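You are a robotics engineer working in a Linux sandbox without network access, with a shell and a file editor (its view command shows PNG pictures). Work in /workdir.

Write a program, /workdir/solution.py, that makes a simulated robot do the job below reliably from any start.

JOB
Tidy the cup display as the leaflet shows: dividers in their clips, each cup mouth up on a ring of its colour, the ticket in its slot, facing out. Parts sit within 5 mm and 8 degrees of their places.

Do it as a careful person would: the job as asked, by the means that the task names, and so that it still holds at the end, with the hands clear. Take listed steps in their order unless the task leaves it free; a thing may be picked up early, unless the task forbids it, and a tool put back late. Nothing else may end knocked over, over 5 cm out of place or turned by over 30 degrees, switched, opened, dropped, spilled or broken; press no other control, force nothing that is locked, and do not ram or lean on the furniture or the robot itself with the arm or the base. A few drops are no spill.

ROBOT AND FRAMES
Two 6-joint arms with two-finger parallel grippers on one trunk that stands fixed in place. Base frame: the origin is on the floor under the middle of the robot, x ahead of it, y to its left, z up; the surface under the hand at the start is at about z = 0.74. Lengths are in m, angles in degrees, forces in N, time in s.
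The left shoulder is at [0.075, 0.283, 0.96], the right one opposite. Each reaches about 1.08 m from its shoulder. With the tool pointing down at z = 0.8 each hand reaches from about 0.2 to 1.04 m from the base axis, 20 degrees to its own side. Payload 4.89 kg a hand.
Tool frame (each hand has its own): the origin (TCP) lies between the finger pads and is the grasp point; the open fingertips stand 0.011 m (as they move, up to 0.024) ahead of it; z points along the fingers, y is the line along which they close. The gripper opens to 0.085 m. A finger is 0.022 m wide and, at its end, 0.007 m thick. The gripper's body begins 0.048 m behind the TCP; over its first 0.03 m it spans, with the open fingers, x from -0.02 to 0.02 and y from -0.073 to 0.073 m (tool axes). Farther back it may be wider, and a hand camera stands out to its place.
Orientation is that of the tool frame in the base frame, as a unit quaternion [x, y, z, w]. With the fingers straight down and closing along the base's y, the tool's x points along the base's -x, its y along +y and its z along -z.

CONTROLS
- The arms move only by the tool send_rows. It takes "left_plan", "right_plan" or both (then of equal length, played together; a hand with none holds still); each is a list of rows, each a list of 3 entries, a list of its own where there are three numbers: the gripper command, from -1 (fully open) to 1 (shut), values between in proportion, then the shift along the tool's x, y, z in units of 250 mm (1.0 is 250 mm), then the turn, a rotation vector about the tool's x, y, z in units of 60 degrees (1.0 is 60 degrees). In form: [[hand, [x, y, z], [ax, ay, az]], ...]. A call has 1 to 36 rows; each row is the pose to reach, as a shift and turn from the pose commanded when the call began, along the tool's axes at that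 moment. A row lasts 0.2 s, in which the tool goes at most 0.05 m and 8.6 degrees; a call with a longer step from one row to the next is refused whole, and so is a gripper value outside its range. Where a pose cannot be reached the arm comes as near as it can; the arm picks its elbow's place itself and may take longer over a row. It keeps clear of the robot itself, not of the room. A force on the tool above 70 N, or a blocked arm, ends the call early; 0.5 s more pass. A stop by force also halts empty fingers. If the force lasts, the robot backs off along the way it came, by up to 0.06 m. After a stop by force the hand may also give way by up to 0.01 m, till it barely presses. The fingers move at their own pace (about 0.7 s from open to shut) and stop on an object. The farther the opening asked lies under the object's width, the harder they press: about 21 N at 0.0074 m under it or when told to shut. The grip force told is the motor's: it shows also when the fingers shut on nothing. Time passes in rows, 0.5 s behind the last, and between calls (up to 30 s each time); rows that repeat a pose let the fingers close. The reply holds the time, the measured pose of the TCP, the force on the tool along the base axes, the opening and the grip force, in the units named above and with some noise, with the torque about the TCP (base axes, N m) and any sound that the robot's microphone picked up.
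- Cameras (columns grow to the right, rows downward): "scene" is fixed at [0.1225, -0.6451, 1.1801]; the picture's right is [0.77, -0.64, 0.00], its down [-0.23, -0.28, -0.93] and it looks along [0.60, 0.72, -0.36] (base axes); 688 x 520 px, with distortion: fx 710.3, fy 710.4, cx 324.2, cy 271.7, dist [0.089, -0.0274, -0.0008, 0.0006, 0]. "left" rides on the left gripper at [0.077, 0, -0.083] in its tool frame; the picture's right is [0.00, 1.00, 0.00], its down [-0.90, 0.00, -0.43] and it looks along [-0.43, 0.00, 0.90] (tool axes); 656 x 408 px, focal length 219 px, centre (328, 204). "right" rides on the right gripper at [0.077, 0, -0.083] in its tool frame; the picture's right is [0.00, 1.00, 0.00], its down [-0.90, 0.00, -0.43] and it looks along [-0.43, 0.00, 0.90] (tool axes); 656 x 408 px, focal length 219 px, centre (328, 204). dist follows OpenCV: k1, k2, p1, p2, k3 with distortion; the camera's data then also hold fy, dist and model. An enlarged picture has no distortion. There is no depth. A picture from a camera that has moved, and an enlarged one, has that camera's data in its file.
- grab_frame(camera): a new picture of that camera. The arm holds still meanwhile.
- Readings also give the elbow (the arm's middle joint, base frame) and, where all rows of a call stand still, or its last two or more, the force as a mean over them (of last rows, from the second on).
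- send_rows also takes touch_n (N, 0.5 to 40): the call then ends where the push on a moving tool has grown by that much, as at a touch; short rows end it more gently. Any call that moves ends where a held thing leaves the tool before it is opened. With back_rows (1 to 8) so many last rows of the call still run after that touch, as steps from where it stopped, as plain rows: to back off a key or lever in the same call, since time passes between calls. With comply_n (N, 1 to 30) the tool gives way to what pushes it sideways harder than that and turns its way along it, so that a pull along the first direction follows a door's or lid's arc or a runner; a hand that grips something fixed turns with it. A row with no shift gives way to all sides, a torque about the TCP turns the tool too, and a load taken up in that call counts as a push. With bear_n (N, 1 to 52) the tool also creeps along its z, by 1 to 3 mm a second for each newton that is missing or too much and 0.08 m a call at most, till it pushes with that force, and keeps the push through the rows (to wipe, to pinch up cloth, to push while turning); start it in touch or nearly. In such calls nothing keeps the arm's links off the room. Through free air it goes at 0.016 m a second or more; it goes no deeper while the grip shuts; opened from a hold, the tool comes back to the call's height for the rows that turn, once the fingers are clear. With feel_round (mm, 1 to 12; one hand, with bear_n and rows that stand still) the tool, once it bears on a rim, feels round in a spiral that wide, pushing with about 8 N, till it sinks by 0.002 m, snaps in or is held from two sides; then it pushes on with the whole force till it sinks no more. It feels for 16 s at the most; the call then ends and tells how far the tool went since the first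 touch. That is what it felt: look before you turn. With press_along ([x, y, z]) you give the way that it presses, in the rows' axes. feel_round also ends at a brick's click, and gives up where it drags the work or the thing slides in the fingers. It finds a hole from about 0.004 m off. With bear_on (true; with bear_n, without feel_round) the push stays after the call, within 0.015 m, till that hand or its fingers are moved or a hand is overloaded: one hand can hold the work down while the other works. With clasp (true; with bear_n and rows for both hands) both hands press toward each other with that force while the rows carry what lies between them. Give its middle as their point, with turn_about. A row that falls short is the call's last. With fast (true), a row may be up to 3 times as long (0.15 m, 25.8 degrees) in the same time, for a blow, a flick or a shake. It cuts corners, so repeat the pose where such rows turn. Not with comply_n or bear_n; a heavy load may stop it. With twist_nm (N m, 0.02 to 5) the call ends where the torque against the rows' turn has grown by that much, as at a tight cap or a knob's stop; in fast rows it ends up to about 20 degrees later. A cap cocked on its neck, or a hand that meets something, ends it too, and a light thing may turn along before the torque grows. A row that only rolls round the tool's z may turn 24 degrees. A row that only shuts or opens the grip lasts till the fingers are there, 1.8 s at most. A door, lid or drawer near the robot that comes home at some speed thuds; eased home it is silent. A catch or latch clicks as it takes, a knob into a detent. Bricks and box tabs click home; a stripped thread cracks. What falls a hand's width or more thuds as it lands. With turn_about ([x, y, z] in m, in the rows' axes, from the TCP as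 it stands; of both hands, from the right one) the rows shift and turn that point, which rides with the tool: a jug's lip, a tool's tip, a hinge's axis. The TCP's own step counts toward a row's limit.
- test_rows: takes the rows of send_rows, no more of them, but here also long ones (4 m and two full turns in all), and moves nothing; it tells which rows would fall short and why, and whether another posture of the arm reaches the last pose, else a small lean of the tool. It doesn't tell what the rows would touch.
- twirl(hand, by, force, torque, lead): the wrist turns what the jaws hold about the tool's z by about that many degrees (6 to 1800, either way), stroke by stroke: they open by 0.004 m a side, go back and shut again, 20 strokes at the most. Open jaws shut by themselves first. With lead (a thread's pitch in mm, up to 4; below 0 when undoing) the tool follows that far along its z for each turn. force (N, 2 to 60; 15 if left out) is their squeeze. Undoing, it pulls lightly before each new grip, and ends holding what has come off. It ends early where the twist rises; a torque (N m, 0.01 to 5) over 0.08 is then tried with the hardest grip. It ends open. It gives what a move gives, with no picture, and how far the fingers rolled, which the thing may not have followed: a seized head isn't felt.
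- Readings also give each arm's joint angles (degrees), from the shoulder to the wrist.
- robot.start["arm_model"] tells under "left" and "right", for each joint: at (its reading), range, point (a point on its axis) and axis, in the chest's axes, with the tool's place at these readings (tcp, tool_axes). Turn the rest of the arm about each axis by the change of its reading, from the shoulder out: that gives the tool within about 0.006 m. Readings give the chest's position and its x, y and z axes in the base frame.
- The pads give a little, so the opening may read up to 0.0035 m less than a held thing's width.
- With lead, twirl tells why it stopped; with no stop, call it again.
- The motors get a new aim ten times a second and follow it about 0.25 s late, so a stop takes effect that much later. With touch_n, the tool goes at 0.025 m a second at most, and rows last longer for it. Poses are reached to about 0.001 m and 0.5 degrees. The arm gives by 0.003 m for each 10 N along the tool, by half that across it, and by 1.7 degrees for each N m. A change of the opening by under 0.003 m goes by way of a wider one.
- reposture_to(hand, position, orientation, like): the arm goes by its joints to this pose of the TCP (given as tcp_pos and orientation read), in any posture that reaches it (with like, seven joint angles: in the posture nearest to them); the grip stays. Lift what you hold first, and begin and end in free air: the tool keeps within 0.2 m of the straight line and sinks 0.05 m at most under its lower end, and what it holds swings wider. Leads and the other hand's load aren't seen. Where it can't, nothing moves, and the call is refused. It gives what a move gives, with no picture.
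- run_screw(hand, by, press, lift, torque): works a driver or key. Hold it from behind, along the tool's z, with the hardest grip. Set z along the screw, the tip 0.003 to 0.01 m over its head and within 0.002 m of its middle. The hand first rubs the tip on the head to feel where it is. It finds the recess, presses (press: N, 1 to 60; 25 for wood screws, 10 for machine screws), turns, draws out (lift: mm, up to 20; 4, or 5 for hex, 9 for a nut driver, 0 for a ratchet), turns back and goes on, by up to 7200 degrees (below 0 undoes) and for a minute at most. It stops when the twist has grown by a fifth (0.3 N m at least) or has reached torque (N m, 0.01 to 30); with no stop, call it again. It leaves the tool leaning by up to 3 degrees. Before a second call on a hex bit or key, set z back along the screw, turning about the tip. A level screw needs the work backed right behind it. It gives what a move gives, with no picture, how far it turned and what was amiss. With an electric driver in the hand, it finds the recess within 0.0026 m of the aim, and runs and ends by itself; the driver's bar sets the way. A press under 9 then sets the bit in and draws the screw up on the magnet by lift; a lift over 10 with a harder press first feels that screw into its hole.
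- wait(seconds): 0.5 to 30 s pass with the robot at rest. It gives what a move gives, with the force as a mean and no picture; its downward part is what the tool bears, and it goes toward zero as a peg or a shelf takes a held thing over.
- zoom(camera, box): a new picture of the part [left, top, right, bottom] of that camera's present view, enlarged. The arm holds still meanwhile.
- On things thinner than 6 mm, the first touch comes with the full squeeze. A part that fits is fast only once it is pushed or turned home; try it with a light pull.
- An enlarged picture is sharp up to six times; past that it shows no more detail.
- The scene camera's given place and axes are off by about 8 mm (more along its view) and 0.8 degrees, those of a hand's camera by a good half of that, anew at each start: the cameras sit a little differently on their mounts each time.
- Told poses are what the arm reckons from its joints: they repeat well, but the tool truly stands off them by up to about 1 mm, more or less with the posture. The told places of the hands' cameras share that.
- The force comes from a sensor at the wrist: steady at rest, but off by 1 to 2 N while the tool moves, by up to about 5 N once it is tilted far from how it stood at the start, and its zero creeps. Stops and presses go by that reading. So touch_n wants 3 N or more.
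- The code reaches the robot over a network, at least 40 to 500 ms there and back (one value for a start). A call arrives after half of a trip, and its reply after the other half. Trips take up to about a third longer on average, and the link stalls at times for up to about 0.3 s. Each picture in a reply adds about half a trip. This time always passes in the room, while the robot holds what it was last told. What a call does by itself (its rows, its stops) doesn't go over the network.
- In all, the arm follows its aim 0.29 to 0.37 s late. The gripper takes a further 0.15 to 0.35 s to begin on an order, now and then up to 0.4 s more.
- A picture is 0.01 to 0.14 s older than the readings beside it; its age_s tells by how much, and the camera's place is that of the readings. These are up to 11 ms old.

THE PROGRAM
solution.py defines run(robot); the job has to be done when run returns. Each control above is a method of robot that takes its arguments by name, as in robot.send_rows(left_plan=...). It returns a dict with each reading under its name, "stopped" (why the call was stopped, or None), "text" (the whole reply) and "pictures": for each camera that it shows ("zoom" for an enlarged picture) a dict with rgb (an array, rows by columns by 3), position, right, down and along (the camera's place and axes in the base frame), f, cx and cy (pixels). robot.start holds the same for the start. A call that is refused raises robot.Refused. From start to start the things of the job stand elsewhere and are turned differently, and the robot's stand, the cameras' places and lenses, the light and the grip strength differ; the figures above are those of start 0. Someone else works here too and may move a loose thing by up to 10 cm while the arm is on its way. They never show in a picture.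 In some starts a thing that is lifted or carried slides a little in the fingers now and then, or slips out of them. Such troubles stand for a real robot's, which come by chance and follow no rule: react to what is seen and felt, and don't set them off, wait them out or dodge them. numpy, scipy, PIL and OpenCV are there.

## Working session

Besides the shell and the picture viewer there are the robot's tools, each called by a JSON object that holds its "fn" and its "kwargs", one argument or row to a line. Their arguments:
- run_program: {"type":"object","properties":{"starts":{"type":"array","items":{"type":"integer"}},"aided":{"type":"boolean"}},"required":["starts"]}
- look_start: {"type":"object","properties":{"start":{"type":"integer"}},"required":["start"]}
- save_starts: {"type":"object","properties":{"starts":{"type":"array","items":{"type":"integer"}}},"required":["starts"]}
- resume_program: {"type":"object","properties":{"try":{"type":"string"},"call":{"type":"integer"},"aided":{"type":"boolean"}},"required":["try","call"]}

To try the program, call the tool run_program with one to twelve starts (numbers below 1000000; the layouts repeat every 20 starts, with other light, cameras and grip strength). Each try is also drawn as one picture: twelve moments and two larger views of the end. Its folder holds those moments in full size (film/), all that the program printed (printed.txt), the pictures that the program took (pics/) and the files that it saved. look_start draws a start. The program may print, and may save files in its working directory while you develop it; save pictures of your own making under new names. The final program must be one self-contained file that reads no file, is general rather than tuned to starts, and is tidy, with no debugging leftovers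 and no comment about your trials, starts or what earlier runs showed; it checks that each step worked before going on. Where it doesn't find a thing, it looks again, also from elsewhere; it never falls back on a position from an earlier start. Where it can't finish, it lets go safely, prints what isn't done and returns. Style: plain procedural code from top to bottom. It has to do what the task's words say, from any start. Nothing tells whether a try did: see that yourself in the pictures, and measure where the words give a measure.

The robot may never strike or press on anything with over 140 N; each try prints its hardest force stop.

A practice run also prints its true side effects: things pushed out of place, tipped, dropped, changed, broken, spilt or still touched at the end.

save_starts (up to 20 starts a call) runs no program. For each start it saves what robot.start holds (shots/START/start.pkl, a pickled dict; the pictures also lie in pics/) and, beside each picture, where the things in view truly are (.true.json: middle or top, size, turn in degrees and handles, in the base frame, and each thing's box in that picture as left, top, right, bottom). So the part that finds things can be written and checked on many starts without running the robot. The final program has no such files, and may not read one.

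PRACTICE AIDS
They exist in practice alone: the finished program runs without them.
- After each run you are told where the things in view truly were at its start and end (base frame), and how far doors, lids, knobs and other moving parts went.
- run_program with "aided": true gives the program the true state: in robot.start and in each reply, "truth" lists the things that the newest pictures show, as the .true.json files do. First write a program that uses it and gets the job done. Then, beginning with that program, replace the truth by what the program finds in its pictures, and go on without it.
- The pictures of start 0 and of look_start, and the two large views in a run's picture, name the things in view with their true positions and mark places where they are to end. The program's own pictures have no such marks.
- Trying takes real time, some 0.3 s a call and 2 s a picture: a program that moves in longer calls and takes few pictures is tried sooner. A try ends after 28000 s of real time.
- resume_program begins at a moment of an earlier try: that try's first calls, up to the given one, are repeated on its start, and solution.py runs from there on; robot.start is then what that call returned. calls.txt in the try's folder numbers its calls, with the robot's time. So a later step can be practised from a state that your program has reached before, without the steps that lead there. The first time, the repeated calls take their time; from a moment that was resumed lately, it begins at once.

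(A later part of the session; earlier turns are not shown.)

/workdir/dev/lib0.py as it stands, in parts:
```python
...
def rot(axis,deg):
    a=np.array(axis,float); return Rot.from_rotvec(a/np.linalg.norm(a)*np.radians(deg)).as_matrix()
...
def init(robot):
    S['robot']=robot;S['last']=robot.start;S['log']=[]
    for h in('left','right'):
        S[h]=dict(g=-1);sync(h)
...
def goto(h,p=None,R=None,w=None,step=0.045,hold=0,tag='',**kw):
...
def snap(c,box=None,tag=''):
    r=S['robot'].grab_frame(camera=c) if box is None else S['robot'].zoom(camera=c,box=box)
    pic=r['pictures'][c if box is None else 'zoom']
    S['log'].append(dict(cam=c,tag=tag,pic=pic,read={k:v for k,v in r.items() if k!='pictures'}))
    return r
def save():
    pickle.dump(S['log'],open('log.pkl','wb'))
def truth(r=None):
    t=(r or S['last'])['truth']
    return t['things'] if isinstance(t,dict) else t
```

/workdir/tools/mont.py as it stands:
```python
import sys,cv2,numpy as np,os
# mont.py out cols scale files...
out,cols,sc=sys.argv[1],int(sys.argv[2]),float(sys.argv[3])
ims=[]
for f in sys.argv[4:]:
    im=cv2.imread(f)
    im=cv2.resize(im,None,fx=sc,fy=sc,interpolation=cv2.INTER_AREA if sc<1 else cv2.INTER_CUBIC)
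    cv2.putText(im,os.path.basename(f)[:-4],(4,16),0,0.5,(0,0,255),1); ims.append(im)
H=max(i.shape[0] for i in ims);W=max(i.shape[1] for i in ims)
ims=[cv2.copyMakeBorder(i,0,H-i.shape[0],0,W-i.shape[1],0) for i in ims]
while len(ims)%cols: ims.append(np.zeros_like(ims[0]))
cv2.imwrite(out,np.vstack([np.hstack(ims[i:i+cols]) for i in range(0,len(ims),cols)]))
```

{"fn": "run_program", "kwargs": {
  "starts": [0],
  "aided": true
}}

```text
start 0: the program ran to its end; ended at 150 s after 108 calls; force stops 0; side effects: none; picture: runs/005_start0/film.png
truly, at the start (base frame, m): cup display shelf middle [0.678, 0.023, 0.766], turned -92.0 degrees; shelf divider middle [0.665, -0.25, 0.791], turned 0.0 degrees; shelf divider middle [0.665, -0.295, 0.791], turned 0.0 degrees; cup price ticket middle [0.645, -0.34, 0.767], turned -180.0 degrees; blue paper cup middle [0.478, 0.094, 0.765], turned -40.0 degrees; orange paper cup middle [0.518, 0.33, 0.771], turned 116.0 degrees; green paper cup middle [0.889, 0.31, 0.771], turned 8.0 degrees; blue paper cup middle [0.658, 0.346, 0.765], turned 179.0 degrees; orange paper cup middle [0.666, 0.214, 0.765], turned 26.0 degrees; green paper cup middle [0.742, 0.385, 0.765], turned -90.0 degrees; green paper cup middle [0.491, -0.097, 0.765], turned -118.0 degrees; blue paper cup middle [0.649, -0.16, 0.771], turned -16.0 degrees; orange paper cup middle [0.76, -0.179, 0.765], turned 54.0 degrees; name plate middle [0.555, -0.51, 0.764], turned -90.0 degrees; cup display leaflet middle [0.921, 0.022, 0.873], turned -91.0 degrees
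truly, at the end (base frame, m): cup display shelf middle [0.678, 0.023, 0.766], turned -92.0 degrees; shelf divider middle [0.691, 0.132, 0.797], turned -2.0 degrees; shelf divider middle [0.684, -0.086, 0.797], turned -2.0 degrees; cup price ticket middle [0.566, 0.027, 0.773], turned -92.0 degrees; blue paper cup middle [0.398, 0.197, 0.771], turned -41.0 degrees; orange paper cup middle [0.518, 0.329, 0.771], turned 113.0 degrees; green paper cup middle [0.889, 0.31, 0.771], turned 8.0 degrees; blue paper cup middle [0.658, 0.346, 0.765], turned 179.0 degrees; orange paper cup middle [0.666, 0.214, 0.765], turned 26.0 degrees; green paper cup middle [0.742, 0.385, 0.765], turned -90.0 degrees; green paper cup middle [0.491, -0.097, 0.765], turned -118.0 degrees; blue paper cup middle [0.747, -0.038, 0.783], turned -26.0 degrees; orange paper cup middle [0.76, -0.179, 0.765], turned 54.0 degrees; name plate middle [0.555, -0.51, 0.764], turned -90.0 degrees; square pole middle [0.555, -0.63, 0.788], turned -90.0 degrees; top rail middle [0.645, -0.54, 0.758], turned -90.0 degrees
row 4 (left hand): the force on the tool changed by as much as was asked; the commanded pose now lies on the row's line, as far along as the tool got
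     ["stopped in row 4 (left hand): the force on the tool changed by as much as was asked; the commanded pose now lies on the row's line, as far along as the tool got"]
 left t 123.1 [0.5171, 0.3302, 0.7991] [0.0, 1.0, 0.001, 0.0] F [0.5, -0.3, -0.3] T [0.05, 0.08, 0.0] w 0.0757 0.1 | None
 left t 124.7 [0.5168, 0.3298, 0.8994] [0.0, 1.0, 0.001, 0.001] F [-0.1, -0.4, -0.6] T [0.04, -0.01, -0.01] w 0.0757 0.1 | None
   TRUTH orange paper cup [0.519, 0.33, 0.771] 113.0 0 [0.74, 0.803]
 left t 127.6 [0.4452, 0.0565, 0.8622] [-0.412, 0.885, 0.09, 0.197] F [-0.3, 0.4, 0.2] T [-0.08, -0.02, -0.02] w 0.0803 0.0 | None
 left t 129.9 [0.4728, 0.089, 0.7717] [-0.412, 0.885, 0.09, 0.196] F [-0.6, -0.1, 0.5] T [0.02, -0.07, 0.01] w 0.0803 0.0 | None
grip left t 133.5 [0.4727, 0.0888, 0.7724] [-0.412, 0.886, 0.089, 0.196] F [-0.8, -0.5, 0.7] T [0.06, -0.09, -0.03] w 0.0461 3.9 | None
   TRUTH blue paper cup [0.478, 0.095, 0.765] -40.0 83 [0.732, 0.797]
 left t 135.6 [0.4723, 0.0894, 0.8919] [-0.412, 0.886, 0.089, 0.195] F [-0.4, 0.2, -0.1] T [0.01, -0.05, -0.06] w 0.0461 3.6 | None
   TRUTH blue paper cup [0.478, 0.096, 0.884] -40.0 83 [0.852, 0.916]
 left t 139.3 [0.4002, 0.2001, 0.9006] [-0.37, 0.793, -0.207, -0.438] F [1.2, -1.1, -0.7] T [0.03, 0.11, -0.16] w 0.0461 3.7 | None
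   TRUTH blue paper cup [0.396, 0.194, 0.892] -40.0 0 [0.86, 0.923]
 left t 141.9 [0.4, 0.1992, 0.8002] [-0.37, 0.791, -0.205, -0.442] F [1.0, -0.5, -0.2] T [0.05, 0.07, -0.06] w 0.0461 3.8 | None
down left t 144.8 [0.4003, 0.1995, 0.772] [-0.371, 0.792, -0.205, -0.44] F [1.3, -0.7, -0.9] T [-0.03, 0.12, -0.13] w 0.0452 2.4 | stopped in row 10 (left hand): the force on the tool changed by as much as was asked; the commanded pose now lies on the row's line, as far along as the tool got
     ["stopped in row 10 (left hand): the force on the tool changed by as much as was asked; the commanded pose now lies on the row's line, as far along as the tool got"]
   TRUTH blue paper cup [0.396, 0.194, 0.776] -41.0 0 [0.745, 0.808]
 left t 147.6 [0.4003, 0.1995, 0.7723] [-0.371, 0.791, -0.205, -0.441] F [0.9, -0.9, -1.0] T [-0.02, 0.12, -0.12] w 0.08 0.1 | None
 left t 149.0 [0.4434, 0.2516, 0.8145] [-0.371, 0.792, -0.206, -0.44] F [0.9, -1.3, -1.1] T [-0.01, 0.12, -0.15] w 0.08 0.1 | None
   TRUTH blue paper cup [0.398, 0.197, 0.771] -41.0 0 [0.74, 0.803]
```

```bash
cd /workdir; sed -e 's/: the force on the tool changed.*//' runs/005_start0/printed.txt | grep -v "^     \[\"stopped" | cut -c1-190; P=runs/005_start0/pics; ls $P | grep png | tr '\n' ' '
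```

```text
 left t 1.7 [0.4499, 0.3995, 1.0997] [0.0, 1.0, -0.001, 0.001] F [0.5, -0.5, 0.0] T [0.1, 0.06, 0.0] w 0.0853 0.1 | None
 right t 3.5 [0.6661, -0.2504, 0.9006] [0.0, 1.0, 0.0, -0.003] F [-0.2, 0.3, -0.1] T [-0.03, -0.05, 0.02] w 0.0249 0.0 | None
 right t 5.1 [0.6666, -0.2503, 0.8263] [0.0, 1.0, 0.0, -0.002] F [0.1, -0.1, 0.0] T [0.04, 0.02, 0.0] w 0.0244 0.0 | None
shut right t 7.6 [0.6666, -0.2503, 0.8263] [0.0, 1.0, 0.0, -0.002] F [0.4, 0.3, -0.2] T [0.04, 0.05, -0.01] w 0.0029 16.1 | None
   TRUTH shelf divider [0.665, -0.25, 0.791] 0.0 0 [0.746, 0.836]
lift right t 9.9 [0.6662, -0.2503, 0.86] [0.0, 1.0, 0.0, -0.002] F [0.1, 0.0, -1.0] T [0.01, 0.01, 0.01] w 0.0029 16.7 | None
lift right t 11.3 [0.6665, -0.2503, 0.95] [0.0, 1.0, 0.0, 0.0] F [0.1, 0.2, -0.9] T [-0.02, 0.04, -0.02] w 0.0029 15.7 | None
   TRUTH shelf divider [0.665, -0.25, 0.915] 0.0 0 [0.87, 0.96]
 right t 15.2 [0.6919, 0.1334, 0.9518] [0.02, 1.0, 0.0, 0.0] F [-0.4, 0.0, -0.8] T [0.01, -0.05, -0.01] w 0.0029 15.6 | None
 right t 17.0 [0.6922, 0.1335, 0.8768] [0.019, 1.0, 0.0, 0.001] F [-0.2, 0.1, -0.1] T [-0.01, -0.02, 0.0] w 0.0029 16.8 | None
   TRUTH shelf divider [0.691, 0.133, 0.838] -2.0 0 [0.792, 0.883]
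insert right t 21.0 [0.6927, 0.1333, 0.836] [0.019, 1.0, 0.0, 0.0] F [-0.1, -0.2, 0.7] T [-0.01, 0.01, 0.01] w 0.0029 15.9 | stopped in row 10 (right hand)
   TRUTH shelf divider [0.691, 0.133, 0.797] -2.0 0 [0.752, 0.842]
insert right t 23.3 [0.6922, 0.1331, 0.8358] [0.019, 1.0, 0.001, 0.002] F [1.5, -0.5, 12.5] T [-0.06, 0.08, 0.03] w 0.0029 16.0 | None
   TRUTH shelf divider [0.691, 0.133, 0.797] -2.0 0 [0.752, 0.842]
 right t 26.4 [0.6919, 0.133, 0.8361] [0.019, 1.0, 0.001, 0.002] F [-0.2, 0.0, -0.1] T [0.01, -0.02, -0.01] w 0.0249 0.1 | None
 right t 28.1 [0.6903, 0.1327, 0.9315] [0.019, 1.0, 0.001, 0.003] F [-0.2, 0.2, -0.4] T [-0.01, -0.03, -0.02] w 0.0249 0.1 | None
   TRUTH shelf divider [0.691, 0.132, 0.797] -2.0 2 [0.752, 0.842]
 right t 31.6 [0.6651, -0.295, 0.8999] [0.001, 1.0, 0.002, -0.002] F [-0.3, 0.1, 0.4] T [-0.02, -0.03, -0.01] w 0.0249 0.1 | None
 right t 33.2 [0.6651, -0.2946, 0.8261] [0.001, 1.0, 0.0, -0.002] F [0.1, 0.1, 0.1] T [0.0, 0.0, 0.0] w 0.0249 0.1 | None
shut right t 35.7 [0.6652, -0.2947, 0.8263] [0.001, 1.0, 0.0, -0.002] F [0.0, -0.1, -0.1] T [-0.01, 0.0, 0.0] w 0.0029 15.2 | None
   TRUTH shelf divider [0.665, -0.295, 0.791] 0.0 0 [0.746, 0.836]
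lift right t 38.0 [0.6658, -0.2949, 0.8599] [0.001, 1.0, 0.0, -0.002] F [0.0, 0.1, -0.5] T [-0.02, 0.0, 0.01] w 0.0029 16.3 | None
lift right t 39.4 [0.6657, -0.2952, 0.9499] [0.001, 1.0, 0.001, -0.002] F [-0.1, 0.0, -0.6] T [0.03, -0.02, -0.01] w 0.0029 16.4 | None
   TRUTH shelf divider [0.666, -0.295, 0.915] 0.0 0 [0.87, 0.96]
 right t 42.3 [0.6833, -0.0875, 0.9521] [0.018, 1.0, -0.002, -0.001] F [0.2, 0.3, -0.6] T [-0.02, 0.02, -0.02] w 0.0029 16.3 | None
 right t 44.1 [0.6834, -0.0883, 0.8775] [0.018, 1.0, -0.001, -0.001] F [-0.2, 0.2, -0.1] T [-0.03, -0.03, -0.01] w 0.0029 16.2 | None
   TRUTH shelf divider [0.683, -0.088, 0.842] -2.0 0 [0.797, 0.887]
insert right t 48.2 [0.6829, -0.0873, 0.8323] [0.018, 1.0, -0.001, -0.001] F [0.2, 0.2, 0.3] T [-0.01, 0.0, -0.01] w 0.0029 16.3 | stopped in row 10 (right hand)
   TRUTH shelf divider [0.683, -0.088, 0.797] -2.0 0 [0.752, 0.842]
insert right t 50.1 [0.6833, -0.0874, 0.8322] [0.017, 1.0, 0.0, -0.001] F [-2.1, 0.5, 6.4] T [0.01, 0.05, -0.03] w 0.0029 15.8 | None
   TRUTH shelf divider [0.683, -0.088, 0.797] -2.0 0 [0.752, 0.842]
 right t 53.0 [0.6836, -0.0873, 0.8322] [0.017, 1.0, -0.001, -0.001] F [-0.1, -0.2, -0.2] T [0.04, -0.01, 0.0] w 0.0249 0.1 | None
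 right t 54.6 [0.6829, -0.0882, 0.932] [0.017, 1.0, -0.001, -0.001] F [-0.1, 0.3, -0.3] T [-0.04, -0.01, -0.02] w 0.0249 0.0 | None
   TRUTH shelf divider [0.684, -0.086, 0.797] -2.0 2 [0.752, 0.842]
 right t 57.4 [0.6454, -0.341, 0.8991] [0.0, 1.0, 0.003, 0.001] F [-0.2, 0.3, -0.3] T [-0.04, -0.01, -0.01] w 0.0249 0.0 | None
 right t 59.1 [0.6462, -0.3403, 0.7889] [0.0, 1.0, 0.001, 0.0] F [0.3, 0.2, 0.2] T [-0.02, 0.04, 0.0] w 0.0249 0.1 | None
shut right t 61.9 [0.6462, -0.3403, 0.789] [0.0, 1.0, 0.001, 0.001] F [0.2, 0.8, 0.6] T [-0.01, 0.03, 0.01] w 0.0041 17.3 | None
lift right t 63.5 [0.6462, -0.3405, 0.8995] [0.0, 1.0, 0.001, 0.001] F [-0.2, 0.1, -0.3] T [0.0, -0.04, -0.01] w 0.0041 17.6 | None
   TRUTH cup price ticket [0.645, -0.34, 0.877] 180.0 0 [0.856, 0.898]
 right t 67.2 [0.5651, 0.0267, 0.9054] [-0.694, 0.72, 0.001, 0.002] F [0.0, -0.2, 0.0] T [0.05, 0.0, -0.02] w 0.0041 17.3 | None
 right t 69.0 [0.5657, 0.0269, 0.8206] [-0.694, 0.72, 0.001, 0.002] F [0.0, 0.2, -0.2] T [-0.01, 0.02, 0.01] w 0.0041 17.3 | None
   TRUTH cup price ticket [0.566, 0.026, 0.799] -92.0 0 [0.777, 0.82]
insert right t 72.1 [0.5653, 0.0277, 0.8014] [-0.694, 0.72, 0.002, 0.001] F [-0.9, 0.7, -0.9] T [0.07, 0.07, -0.01] w 0.0041 16.9 | stopped in row 6 (right hand)
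   TRUTH cup price ticket [0.565, 0.027, 0.78] -92.0 0 [0.759, 0.801]
 right t 74.4 [0.5653, 0.0277, 0.8018] [-0.693, 0.721, 0.002, 0.002] F [-0.3, 0.1, -0.3] T [-0.01, -0.03, 0.0] w 0.0249 0.1 | None
 right t 76.2 [0.5647, 0.0272, 0.9468] [-0.693, 0.721, 0.002, 0.003] F [-0.1, 0.2, -0.2] T [-0.02, 0.02, -0.01] w 0.0249 0.2 | None
   TRUTH cup price ticket [0.566, 0.027, 0.773] -92.0 4 [0.752, 0.794]
 right t 78.7 [0.623, -0.1602, 0.9084] [-0.706, 0.708, -0.001, 0.001] F [0.5, 0.7, -0.4] T [-0.09, 0.08, -0.01] w 0.02 0.0 | None
 right t 80.9 [0.6232, -0.1611, 0.808] [-0.707, 0.708, -0.003, 0.0] F [-0.1, -0.3, -0.1] T [0.06, 0.0, 0.01] w 0.02 0.1 | None
pinch right t 83.1 [0.623, -0.1611, 0.8083] [-0.707, 0.708, -0.003, 0.0] F [-0.1, 0.2, -0.2] T [-0.02, -0.01, 0.01] w 0.0064 20.7 | None
   TRUTH blue paper cup [0.645, -0.157, 0.78] -38.0 16 [0.739, 0.82]
 right t 85.2 [0.6226, -0.1599, 0.9381] [-0.707, 0.708, -0.003, 0.0] F [0.2, 0.1, -0.3] T [-0.03, 0.03, -0.01] w 0.0064 19.9 | None
   TRUTH blue paper cup [0.645, -0.156, 0.91] -38.0 16 [0.869, 0.951]
 right t 88.0 [0.7246, -0.0455, 0.9404] [-0.693, 0.721, -0.001, 0.001] F [-0.1, 0.2, -0.1] T [-0.02, -0.02, -0.01] w 0.0064 20.0 | None
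 right t 89.6 [0.7256, -0.0461, 0.8405] [-0.693, 0.721, -0.002, 0.002] F [0.1, 0.2, -0.2] T [-0.02, 0.03, 0.01] w 0.0064 20.3 | None
   TRUTH blue paper cup [0.748, -0.043, 0.812] -40.0 16 [0.771, 0.853]
down right t 92.5 [0.7258, -0.0458, 0.8168] [-0.693, 0.721, -0.002, 0.002] F [0.0, 0.5, 1.4] T [-0.06, 0.02, 0.01] w 0.0064 20.3 | None
   TRUTH blue paper cup [0.748, -0.042, 0.788] -40.0 16 [0.747, 0.829]
 right t 95.0 [0.7258, -0.0458, 0.8168] [-0.693, 0.721, -0.002, 0.002] F [0.2, 0.2, 0.0] T [-0.03, 0.04, 0.01] w 0.0159 0.1 | None
 right t 96.6 [0.7249, -0.0462, 0.9205] [-0.693, 0.721, -0.003, 0.003] F [0.0, 0.3, -0.4] T [-0.03, 0.0, -0.01] w 0.0159 0.0 | None
   TRUTH blue paper cup [0.747, -0.038, 0.783] -26.0 0 [0.752, 0.815]
ring [ 0.75213928 -0.04656639  0.752     ]
 right t 100.5 [0.4474, -0.3994, 1.1013] [0.002, 1.0, 0.0, 0.002] F [-0.3, 0.1, -0.2] T [0.01, -0.05, -0.01] w 0.0159 0.1 | None
 left t 102.5 [0.5167, 0.3294, 0.8985] [0.0, 1.0, 0.001, -0.002] F [0.7, -0.1, 0.0] T [0.02, 0.11, 0.01] w 0.0751 0.2 | None
 left t 104.3 [0.5162, 0.3295, 0.799] [0.0, 1.0, 0.0, 0.0] F [0.2, -0.5, 0.7] T [0.08, 0.03, 0.01] w 0.0751 0.0 | None
grip left t 106.5 [0.5163, 0.3295, 0.799] [0.0, 1.0, 0.0, 0.0] F [0.3, -0.3, 0.9] T [0.04, 0.03, 0.01] w 0.0568 0.9 | None
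   TRUTH orange paper cup [0.518, 0.33, 0.772] 115.0 0 [0.74, 0.803]
grip left t 109.5 [0.5163, 0.3295, 0.7988] [0.0, 1.0, 0.0, 0.0] F [0.1, -0.3, 1.2] T [0.05, 0.06, 0.0] w 0.0545 4.6 | stopped in row 3 (left hand): the held thing left the tool; the commande
     ['stopped in row 3 (left hand): the held thing left the tool; the commanded pose is now the measured one']
   TRUTH orange paper cup [0.518, 0.33, 0.771] 115.0 0 [0.74, 0.803]
grip left t 112.8 [0.5163, 0.3293, 0.7982] [0.0, 1.0, 0.001, 0.0] F [-0.4, -0.8, 0.1] T [0.13, -0.06, -0.01] w 0.0496 2.6 | None
   TRUTH orange paper cup [0.518, 0.329, 0.772] 115.0 0 [0.74, 0.803]
grip left t 115.3 [0.5162, 0.3294, 0.7991] [0.0, 1.0, 0.0, 0.001] F [-0.7, -0.7, 2.3] T [0.09, -0.09, 0.02] w 0.0435 8.0 | None
   TRUTH orange paper cup [0.518, 0.329, 0.771] 114.0 0 [0.74, 0.803]
 left t 117.4 [0.5167, 0.3298, 0.8987] [-0.001, 1.0, 0.001, 0.0] F [0.0, -0.2, -0.5] T [0.04, 0.0, -0.01] w 0.0432 7.1 | None
   TRUTH orange paper cup [0.519, 0.33, 0.871] 114.0 0 [0.84, 0.903]
 left t 119.2 [0.5163, 0.3298, 0.809] [0.0, 1.0, 0.001, 0.0] F [0.5, -0.3, 0.2] T [0.08, 0.07, 0.03] w 0.0432 6.8 | None
down left t 121.1 [0.5171, 0.3302, 0.7989] [0.0, 1.0, 0.001, 0.0] F [0.3, -0.4, -0.1] T [0.06, 0.06, -0.01] w 0.0432 6.6 | stopped in row 4 (left hand)
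 left t 123.1 [0.5171, 0.3302, 0.7991] [0.0, 1.0, 0.001, 0.0] F [0.5, -0.3, -0.3] T [0.05, 0.08, 0.0] w 0.0757 0.1 | None
 left t 124.7 [0.5168, 0.3298, 0.8994] [0.0, 1.0, 0.001, 0.001] F [-0.1, -0.4, -0.6] T [0.04, -0.01, -0.01] w 0.0757 0.1 | None
   TRUTH orange paper cup [0.519, 0.33, 0.771] 113.0 0 [0.74, 0.803]
 left t 127.6 [0.4452, 0.0565, 0.8622] [-0.412, 0.885, 0.09, 0.197] F [-0.3, 0.4, 0.2] T [-0.08, -0.02, -0.02] w 0.0803 0.0 | None
 left t 129.9 [0.4728, 0.089, 0.7717] [-0.412, 0.885, 0.09, 0.196] F [-0.6, -0.1, 0.5] T [0.02, -0.07, 0.01] w 0.0803 0.0 | None
grip left t 133.5 [0.4727, 0.0888, 0.7724] [-0.412, 0.886, 0.089, 0.196] F [-0.8, -0.5, 0.7] T [0.06, -0.09, -0.03] w 0.0461 3.9 | None
   TRUTH blue paper cup [0.478, 0.095, 0.765] -40.0 83 [0.732, 0.797]
 left t 135.6 [0.4723, 0.0894, 0.8919] [-0.412, 0.886, 0.089, 0.195] F [-0.4, 0.2, -0.1] T [0.01, -0.05, -0.06] w 0.0461 3.6 | None
   TRUTH blue paper cup [0.478, 0.096, 0.884] -40.0 83 [0.852, 0.916]
 left t 139.3 [0.4002, 0.2001, 0.9006] [-0.37, 0.793, -0.207, -0.438] F [1.2, -1.1, -0.7] T [0.03, 0.11, -0.16] w 0.0461 3.7 | None
   TRUTH blue paper cup [0.396, 0.194, 0.892] -40.0 0 [0.86, 0.923]
 left t 141.9 [0.4, 0.1992, 0.8002] [-0.37, 0.791, -0.205, -0.442] F [1.0, -0.5, -0.2] T [0.05, 0.07, -0.06] w 0.0461 3.8 | None
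down left t 144.8 [0.4003, 0.1995, 0.772] [-0.371, 0.792, -0.205, -0.44] F [1.3, -0.7, -0.9] T [-0.03, 0.12, -0.13] w 0.0452 2.4 | stopped in row 10 (left hand)
   TRUTH blue paper cup [0.396, 0.194, 0.776] -41.0 0 [0.745, 0.808]
 left t 147.6 [0.4003, 0.1995, 0.7723] [-0.371, 0.791, -0.205, -0.441] F [0.9, -0.9, -1.0] T [-0.02, 0.12, -0.12] w 0.08 0.1 | None
 left t 149.0 [0.4434, 0.2516, 0.8145] [-0.371, 0.792, -0.206, -0.44] F [0.9, -1.3, -1.1] T [-0.01, 0.12, -0.15] w 0.08 0.1 | None
   TRUTH blue paper cup [0.398, 0.197, 0.771] -41.0 0 [0.74, 0.803]
000_left.png 000_right.png 000_scene.png 005_right.png 007_right.png 011_right.png 012_scene.png 015_right.png 017_scene.png 019_right.png 022_right.png 025_right.png 029_right.png 032_right.png 036_right.png 037_scene.png 040_right.png 041_scene.png 043_right.png 046_right.png 049_right.png 053_right.png 057_right.png 061_right.png 062_zoom.png 064_right.png 068_right.png 070_right.png 074_right.png 076_right.png 077_scene.png 080_right.png 083_right.png 086_right.png 093_left.png 095_left.png 098_left.png 100_left.png 102_left.png 108_left.png 111_left.png 113_scene.png 115_left.png 117_left.png 120_left.png 121_scene.png 124_left.png 125_scene.png 128_left.png 
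```

View /workdir/runs/005_start0/film.png

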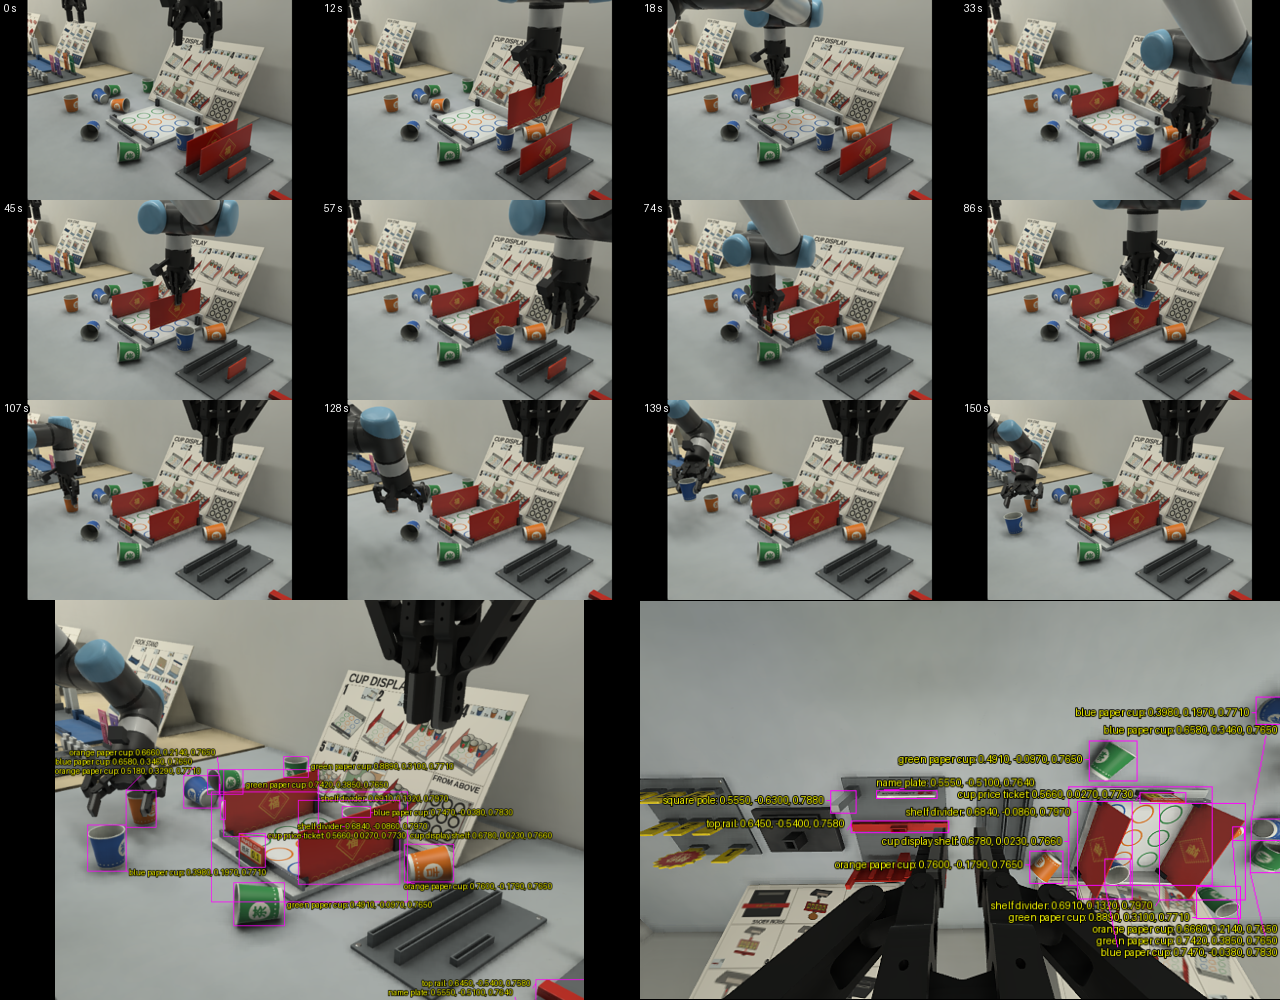

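```bash
cd /workdir; P=runs/005_start0/pics; python3 tools/mont.py view/a.png 3 1 $P/005_right.png $P/015_right.png $P/019_right.png $P/040_right.png $P/057_right.png $P/061_right.png $P/076_right.png $P/095_left.png $P/108_left.png $P/111_left.png $P/117_left.png $P/124_left.png
```

```text
(no output)
```

View /workdir/view/a.png

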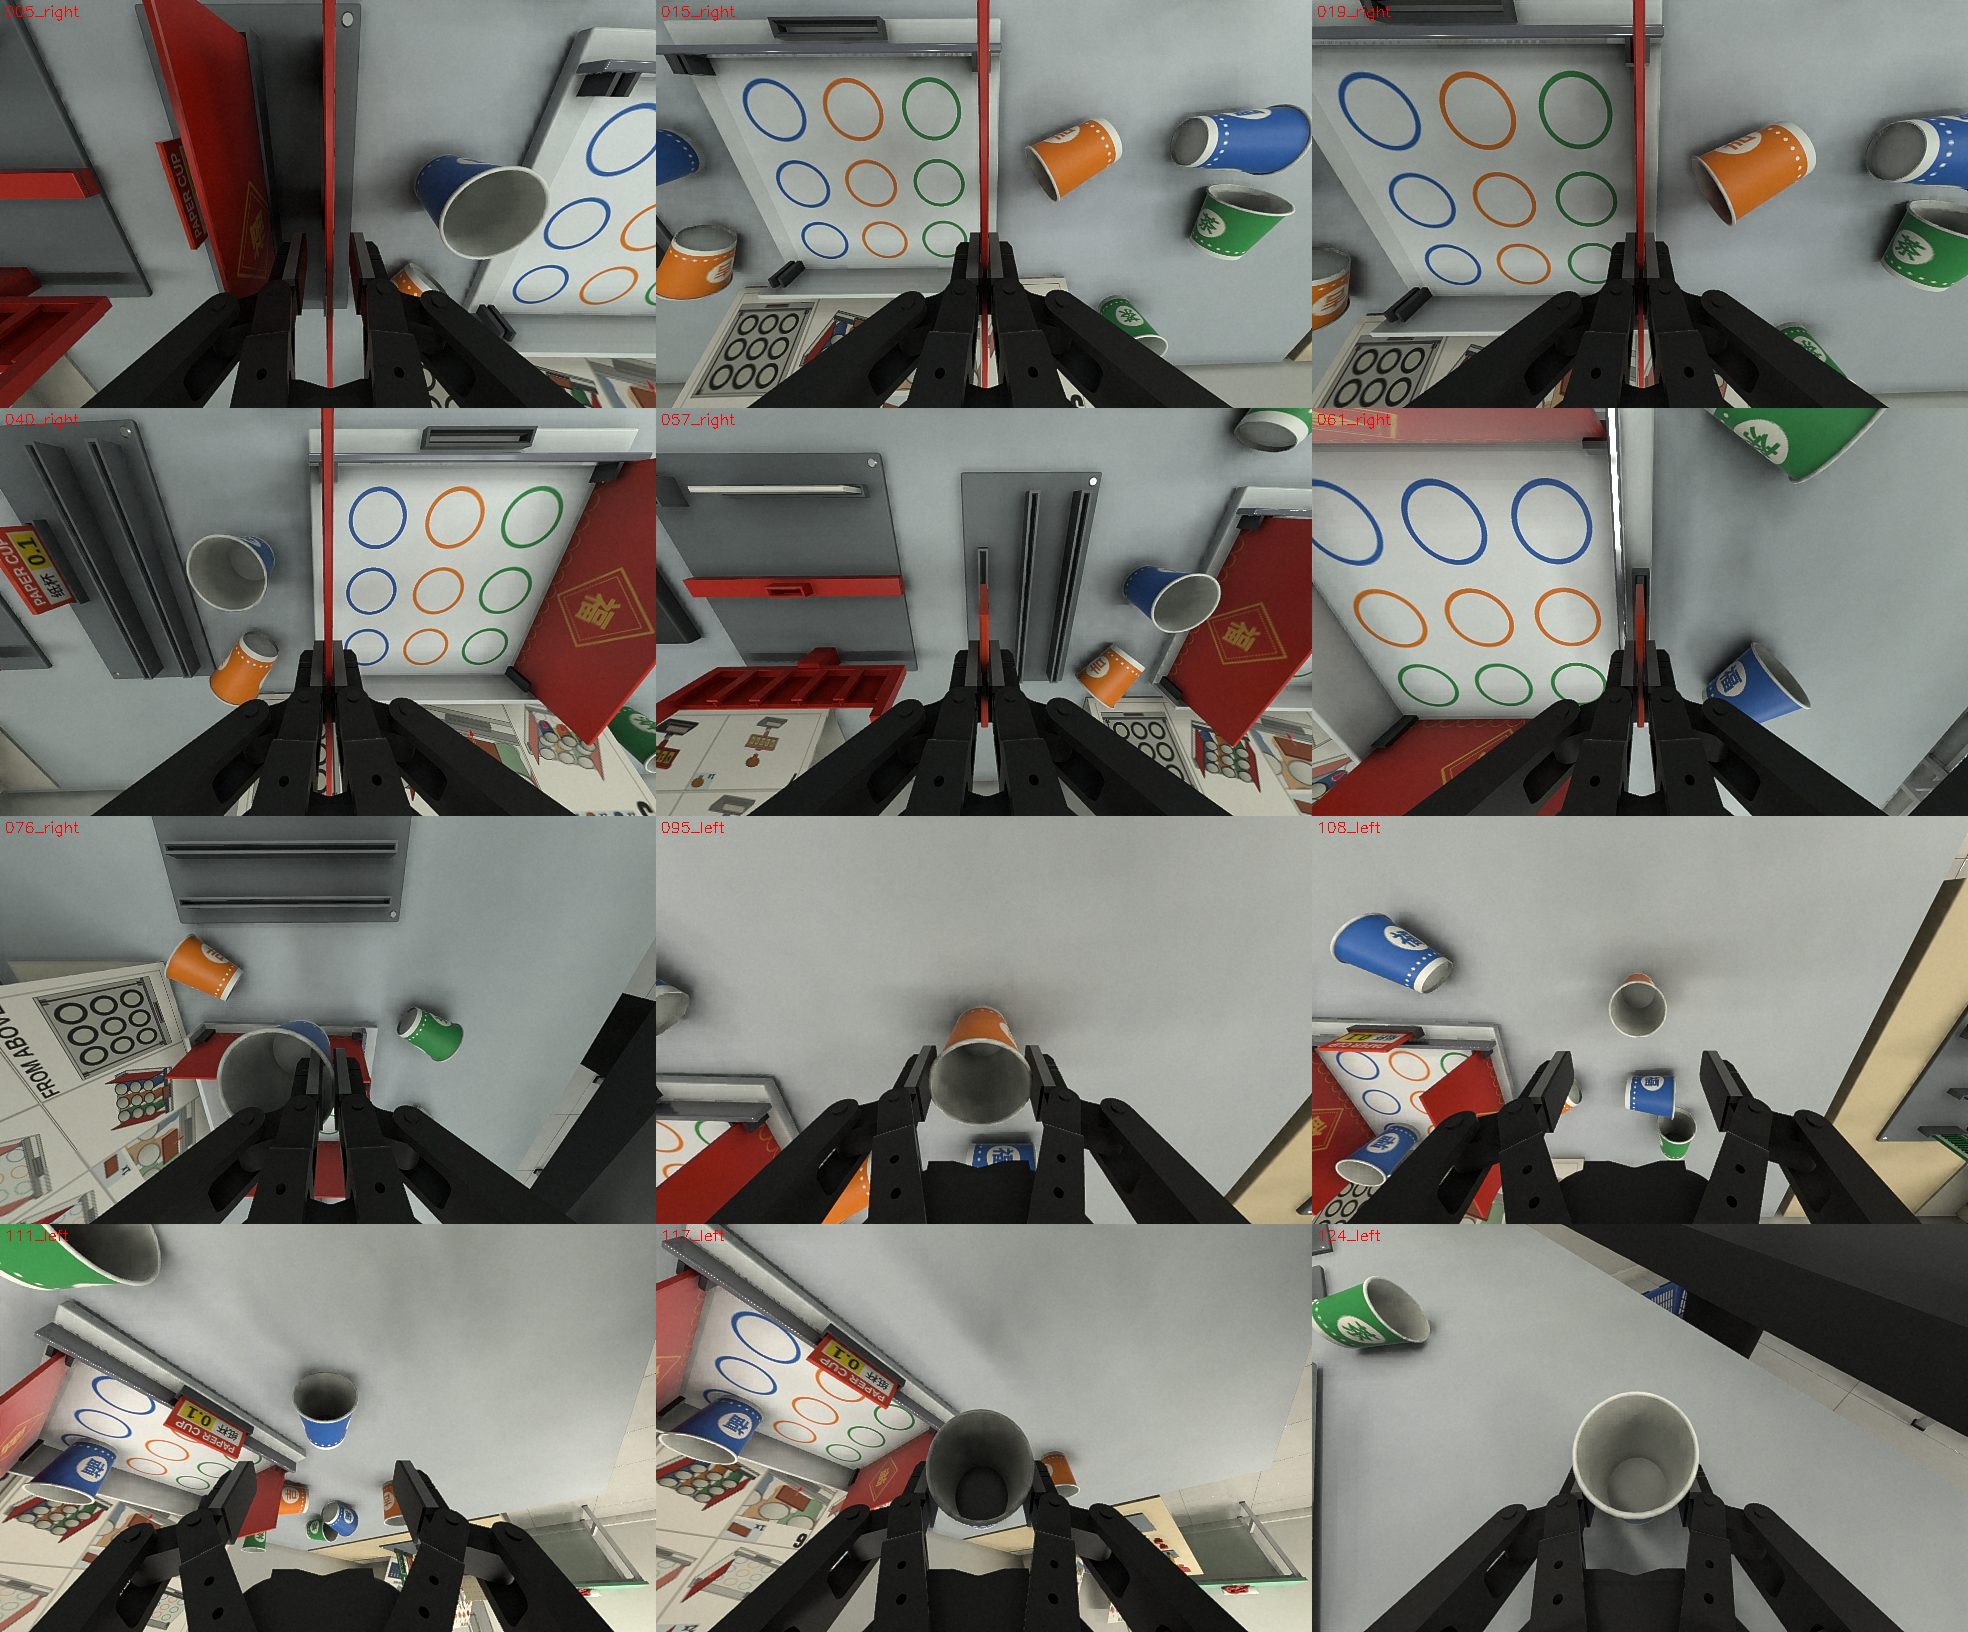

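```bash
cd /workdir; cat dev/lib0.py > solution.py; cat >> solution.py <<'E'
def tr(name,near,cam,box=None):
    r=snap(cam,box)
    ts=[t for t in truth(r) if name in t['name']]
    if not ts: print('   none');return
    t=min(ts,key=lambda t:np.linalg.norm(np.array(t['centre'])-near));print('   TRUTH',t['name'],t['centre'],t['yaw'],t['tilt'],t['foot_top_z'],t['size']);return t
def run(robot):
    init(robot)
    # gripper outline of the right hand seen by the left camera
    goto('right',[0.5,-0.15,0.95],rot([0,0,1],90)@D)
    Rl=rot([1,0,0],-64.5)@rot([0,0,1],-90)@D
    goto('left',[0.5,0.2,1.0],Rl)
    for w in(0.085,0.062,0.05,0.025,0):
        goto('right',w=w,hold=2);snap('left',[200,80,456,300],'outline')
    goto('right',R=D,w=0.085,hold=2);snap('left',[200,80,456,300],'outline');snap('left',None,'outline')
    goto('right',[0.45,-0.4,1.1],D)
    h='left';cp=np.array([0.517,0.33,0.803]);p=cp+[0,0,0.002]
    goto(h,p+[0,0,0.1],D,w=0.075)
    for w in(0.05,0.045,0.035,0.02):
        goto(h,p,hold=1)
        goto(h,w=w,hold=2,tag='grip');goto(h,hold=3,tag='grip');goto(h,p+[0,0,0.03]);tr('orange',cp,h,[228,170,428,330])
        goto(h,p,step=0.01);goto(h,w=0.07,hold=1);tr('orange',cp,h,[228,170,428,330])
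    goto(h,p+[0,0,0.1])
    save()
E
```

```text
(no output)
```

{"fn": "run_program", "kwargs": {
  "starts": [0],
  "aided": true
}}

```text
start 0: the program ran to its end; ended at 82 s after 50 calls; force stops 0; side effects: rows orange broken; picture: runs/006_start0/film.png
truly, at the start (base frame, m): cup display shelf middle [0.678, 0.023, 0.766], turned -92.0 degrees; shelf divider middle [0.665, -0.25, 0.791], turned 0.0 degrees; shelf divider middle [0.665, -0.295, 0.791], turned 0.0 degrees; cup price ticket middle [0.645, -0.34, 0.767], turned -180.0 degrees; blue paper cup middle [0.478, 0.094, 0.765], turned -40.0 degrees; orange paper cup middle [0.518, 0.33, 0.771], turned 116.0 degrees; green paper cup middle [0.889, 0.31, 0.771], turned 8.0 degrees; blue paper cup middle [0.658, 0.346, 0.765], turned 179.0 degrees; orange paper cup middle [0.666, 0.214, 0.765], turned 26.0 degrees; green paper cup middle [0.742, 0.385, 0.765], turned -90.0 degrees; green paper cup middle [0.491, -0.097, 0.765], turned -118.0 degrees; blue paper cup middle [0.649, -0.16, 0.771], turned -16.0 degrees; orange paper cup middle [0.76, -0.179, 0.765], turned 54.0 degrees; name plate middle [0.555, -0.51, 0.764], turned -90.0 degrees; cup display leaflet middle [0.921, 0.022, 0.873], turned -91.0 degrees
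truly, at the end (base frame, m): cup display shelf middle [0.678, 0.023, 0.766], turned -92.0 degrees; shelf divider middle [0.665, -0.25, 0.791], turned 0.0 degrees; shelf divider middle [0.665, -0.295, 0.791], turned 0.0 degrees; cup price ticket middle [0.645, -0.34, 0.767], turned -180.0 degrees; blue paper cup middle [0.478, 0.094, 0.765], turned -40.0 degrees; orange paper cup middle [0.518, 0.33, 0.771], turned 112.0 degrees; green paper cup middle [0.889, 0.31, 0.771], turned 8.0 degrees; blue paper cup middle [0.658, 0.346, 0.765], turned 179.0 degrees; orange paper cup middle [0.666, 0.214, 0.765], turned 26.0 degrees; green paper cup middle [0.742, 0.385, 0.765], turned -90.0 degrees; green paper cup middle [0.491, -0.097, 0.765], turned -118.0 degrees; blue paper cup middle [0.649, -0.16, 0.771], turned -16.0 degrees; orange paper cup middle [0.76, -0.179, 0.765], turned 54.0 degrees; name plate middle [0.555, -0.51, 0.764], turned -90.0 degrees; square pole middle [0.555, -0.63, 0.788], turned -90.0 degrees; top rail middle [0.645, -0.54, 0.758], turned -90.0 degrees
, 0.2] T [-0.02, 0.05, -0.02] w 0.0476 4.9 | None
   TRUTH orange paper cup [0.518, 0.33, 0.8] 114.0 0 [0.768, 0.831] [0.057, 0.057, 0.063]
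 left t 52.0 [0.5173, 0.3302, 0.8058] [0.0, 1.0, -0.002, -0.001] F [0.7, -0.2, 3.6] T [0.04, 0.11, 0.02] w 0.0476 4.5 | None
 left t 54.0 [0.5169, 0.3302, 0.8048] [0.0, 1.0, -0.002, -0.001] F [0.5, -0.1, 0.5] T [0.02, 0.07, 0.02] w 0.0699 0.1 | None
   TRUTH orange paper cup [0.518, 0.33, 0.771] 114.0 0 [0.74, 0.803] [0.057, 0.057, 0.063]
 left t 55.9 [0.5169, 0.3302, 0.8048] [0.0, 1.0, -0.002, -0.001] F [0.5, 0.0, 0.3] T [0.0, 0.09, 0.02] w 0.0699 0.0 | None
grip left t 58.9 [0.5173, 0.3302, 0.807] [0.0, 1.0, -0.001, 0.001] F [-1.0, 0.1, 6.1] T [0.0, 0.02, 0.0] w 0.0391 10.2 | None
     ['heard: crack']
grip left t 60.7 [0.5174, 0.3302, 0.807] [0.0, 1.0, -0.001, 0.001] F [-0.6, -0.2, 6.1] T [0.04, 0.03, 0.01] w 0.0389 9.6 | None
 left t 61.9 [0.5169, 0.3296, 0.8347] [0.0, 1.0, -0.001, 0.0] F [0.5, -0.1, -0.4] T [-0.01, 0.08, 0.01] w 0.0383 8.9 | None
   TRUTH orange paper cup [0.518, 0.33, 0.799] 113.0 0 [0.768, 0.831] [0.057, 0.057, 0.063]
 left t 64.2 [0.517, 0.3295, 0.8067] [0.0, 1.0, -0.001, 0.001] F [-0.6, 0.1, 6.3] T [0.04, 0.08, 0.01] w 0.0383 9.1 | None
 left t 66.6 [0.5171, 0.3295, 0.8068] [0.0, 1.0, -0.001, 0.001] F [0.5, 0.0, 0.9] T [0.03, 0.08, 0.01] w 0.0699 0.0 | None
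   TRUTH orange paper cup [0.518, 0.33, 0.771] 113.0 0 [0.74, 0.803] [0.057, 0.057, 0.063]
 left t 68.5 [0.5171, 0.3295, 0.8068] [0.0, 1.0, -0.001, 0.001] F [0.4, -0.1, 0.7] T [0.03, 0.08, 0.02] w 0.0699 0.1 | None
grip left t 70.5 [0.5173, 0.33, 0.8086] [0.0, 1.0, -0.001, 0.001] F [-0.1, 0.1, 4.9] T [0.05, 0.07, 0.01] w 0.0325 20.4 | None
grip left t 73.0 [0.5172, 0.3298, 0.8092] [0.0, 1.0, -0.001, 0.001] F [-0.8, -0.4, 5.0] T [0.07, 0.05, 0.01] w 0.0261 12.2 | None
 left t 75.2 [0.5169, 0.33, 0.8348] [0.0, 1.0, -0.001, 0.001] F [0.5, -0.5, -0.6] T [0.07, 0.08, -0.01] w 0.0255 11.9 | None
   TRUTH orange paper cup [0.517, 0.33, 0.797] 112.0 0 [0.766, 0.829] [0.057, 0.057, 0.063]
 left t 77.4 [0.5175, 0.3299, 0.8079] [0.0, 1.0, -0.001, 0.003] F [-1.1, 0.0, 8.8] T [-0.03, 0.02, 0.02] w 0.0255 12.2 | None
 left t 80.1 [0.5176, 0.3299, 0.8079] [0.0, 1.0, -0.001, 0.003] F [-0.1, -0.6, 0.2] T [0.09, -0.03, 0.02] w 0.0699 0.1 | None
   TRUTH orange paper cup [0.518, 0.33, 0.771] 112.0 0 [0.74, 0.803] [0.057, 0.057, 0.063]
 left t 82.2 [0.5169, 0.3298, 0.905] [0.0, 1.0, -0.001, -0.001] F [0.0, -0.2, -0.4] T [0.02, -0.01, 0.01] w 0.0705 0.0 | None
```

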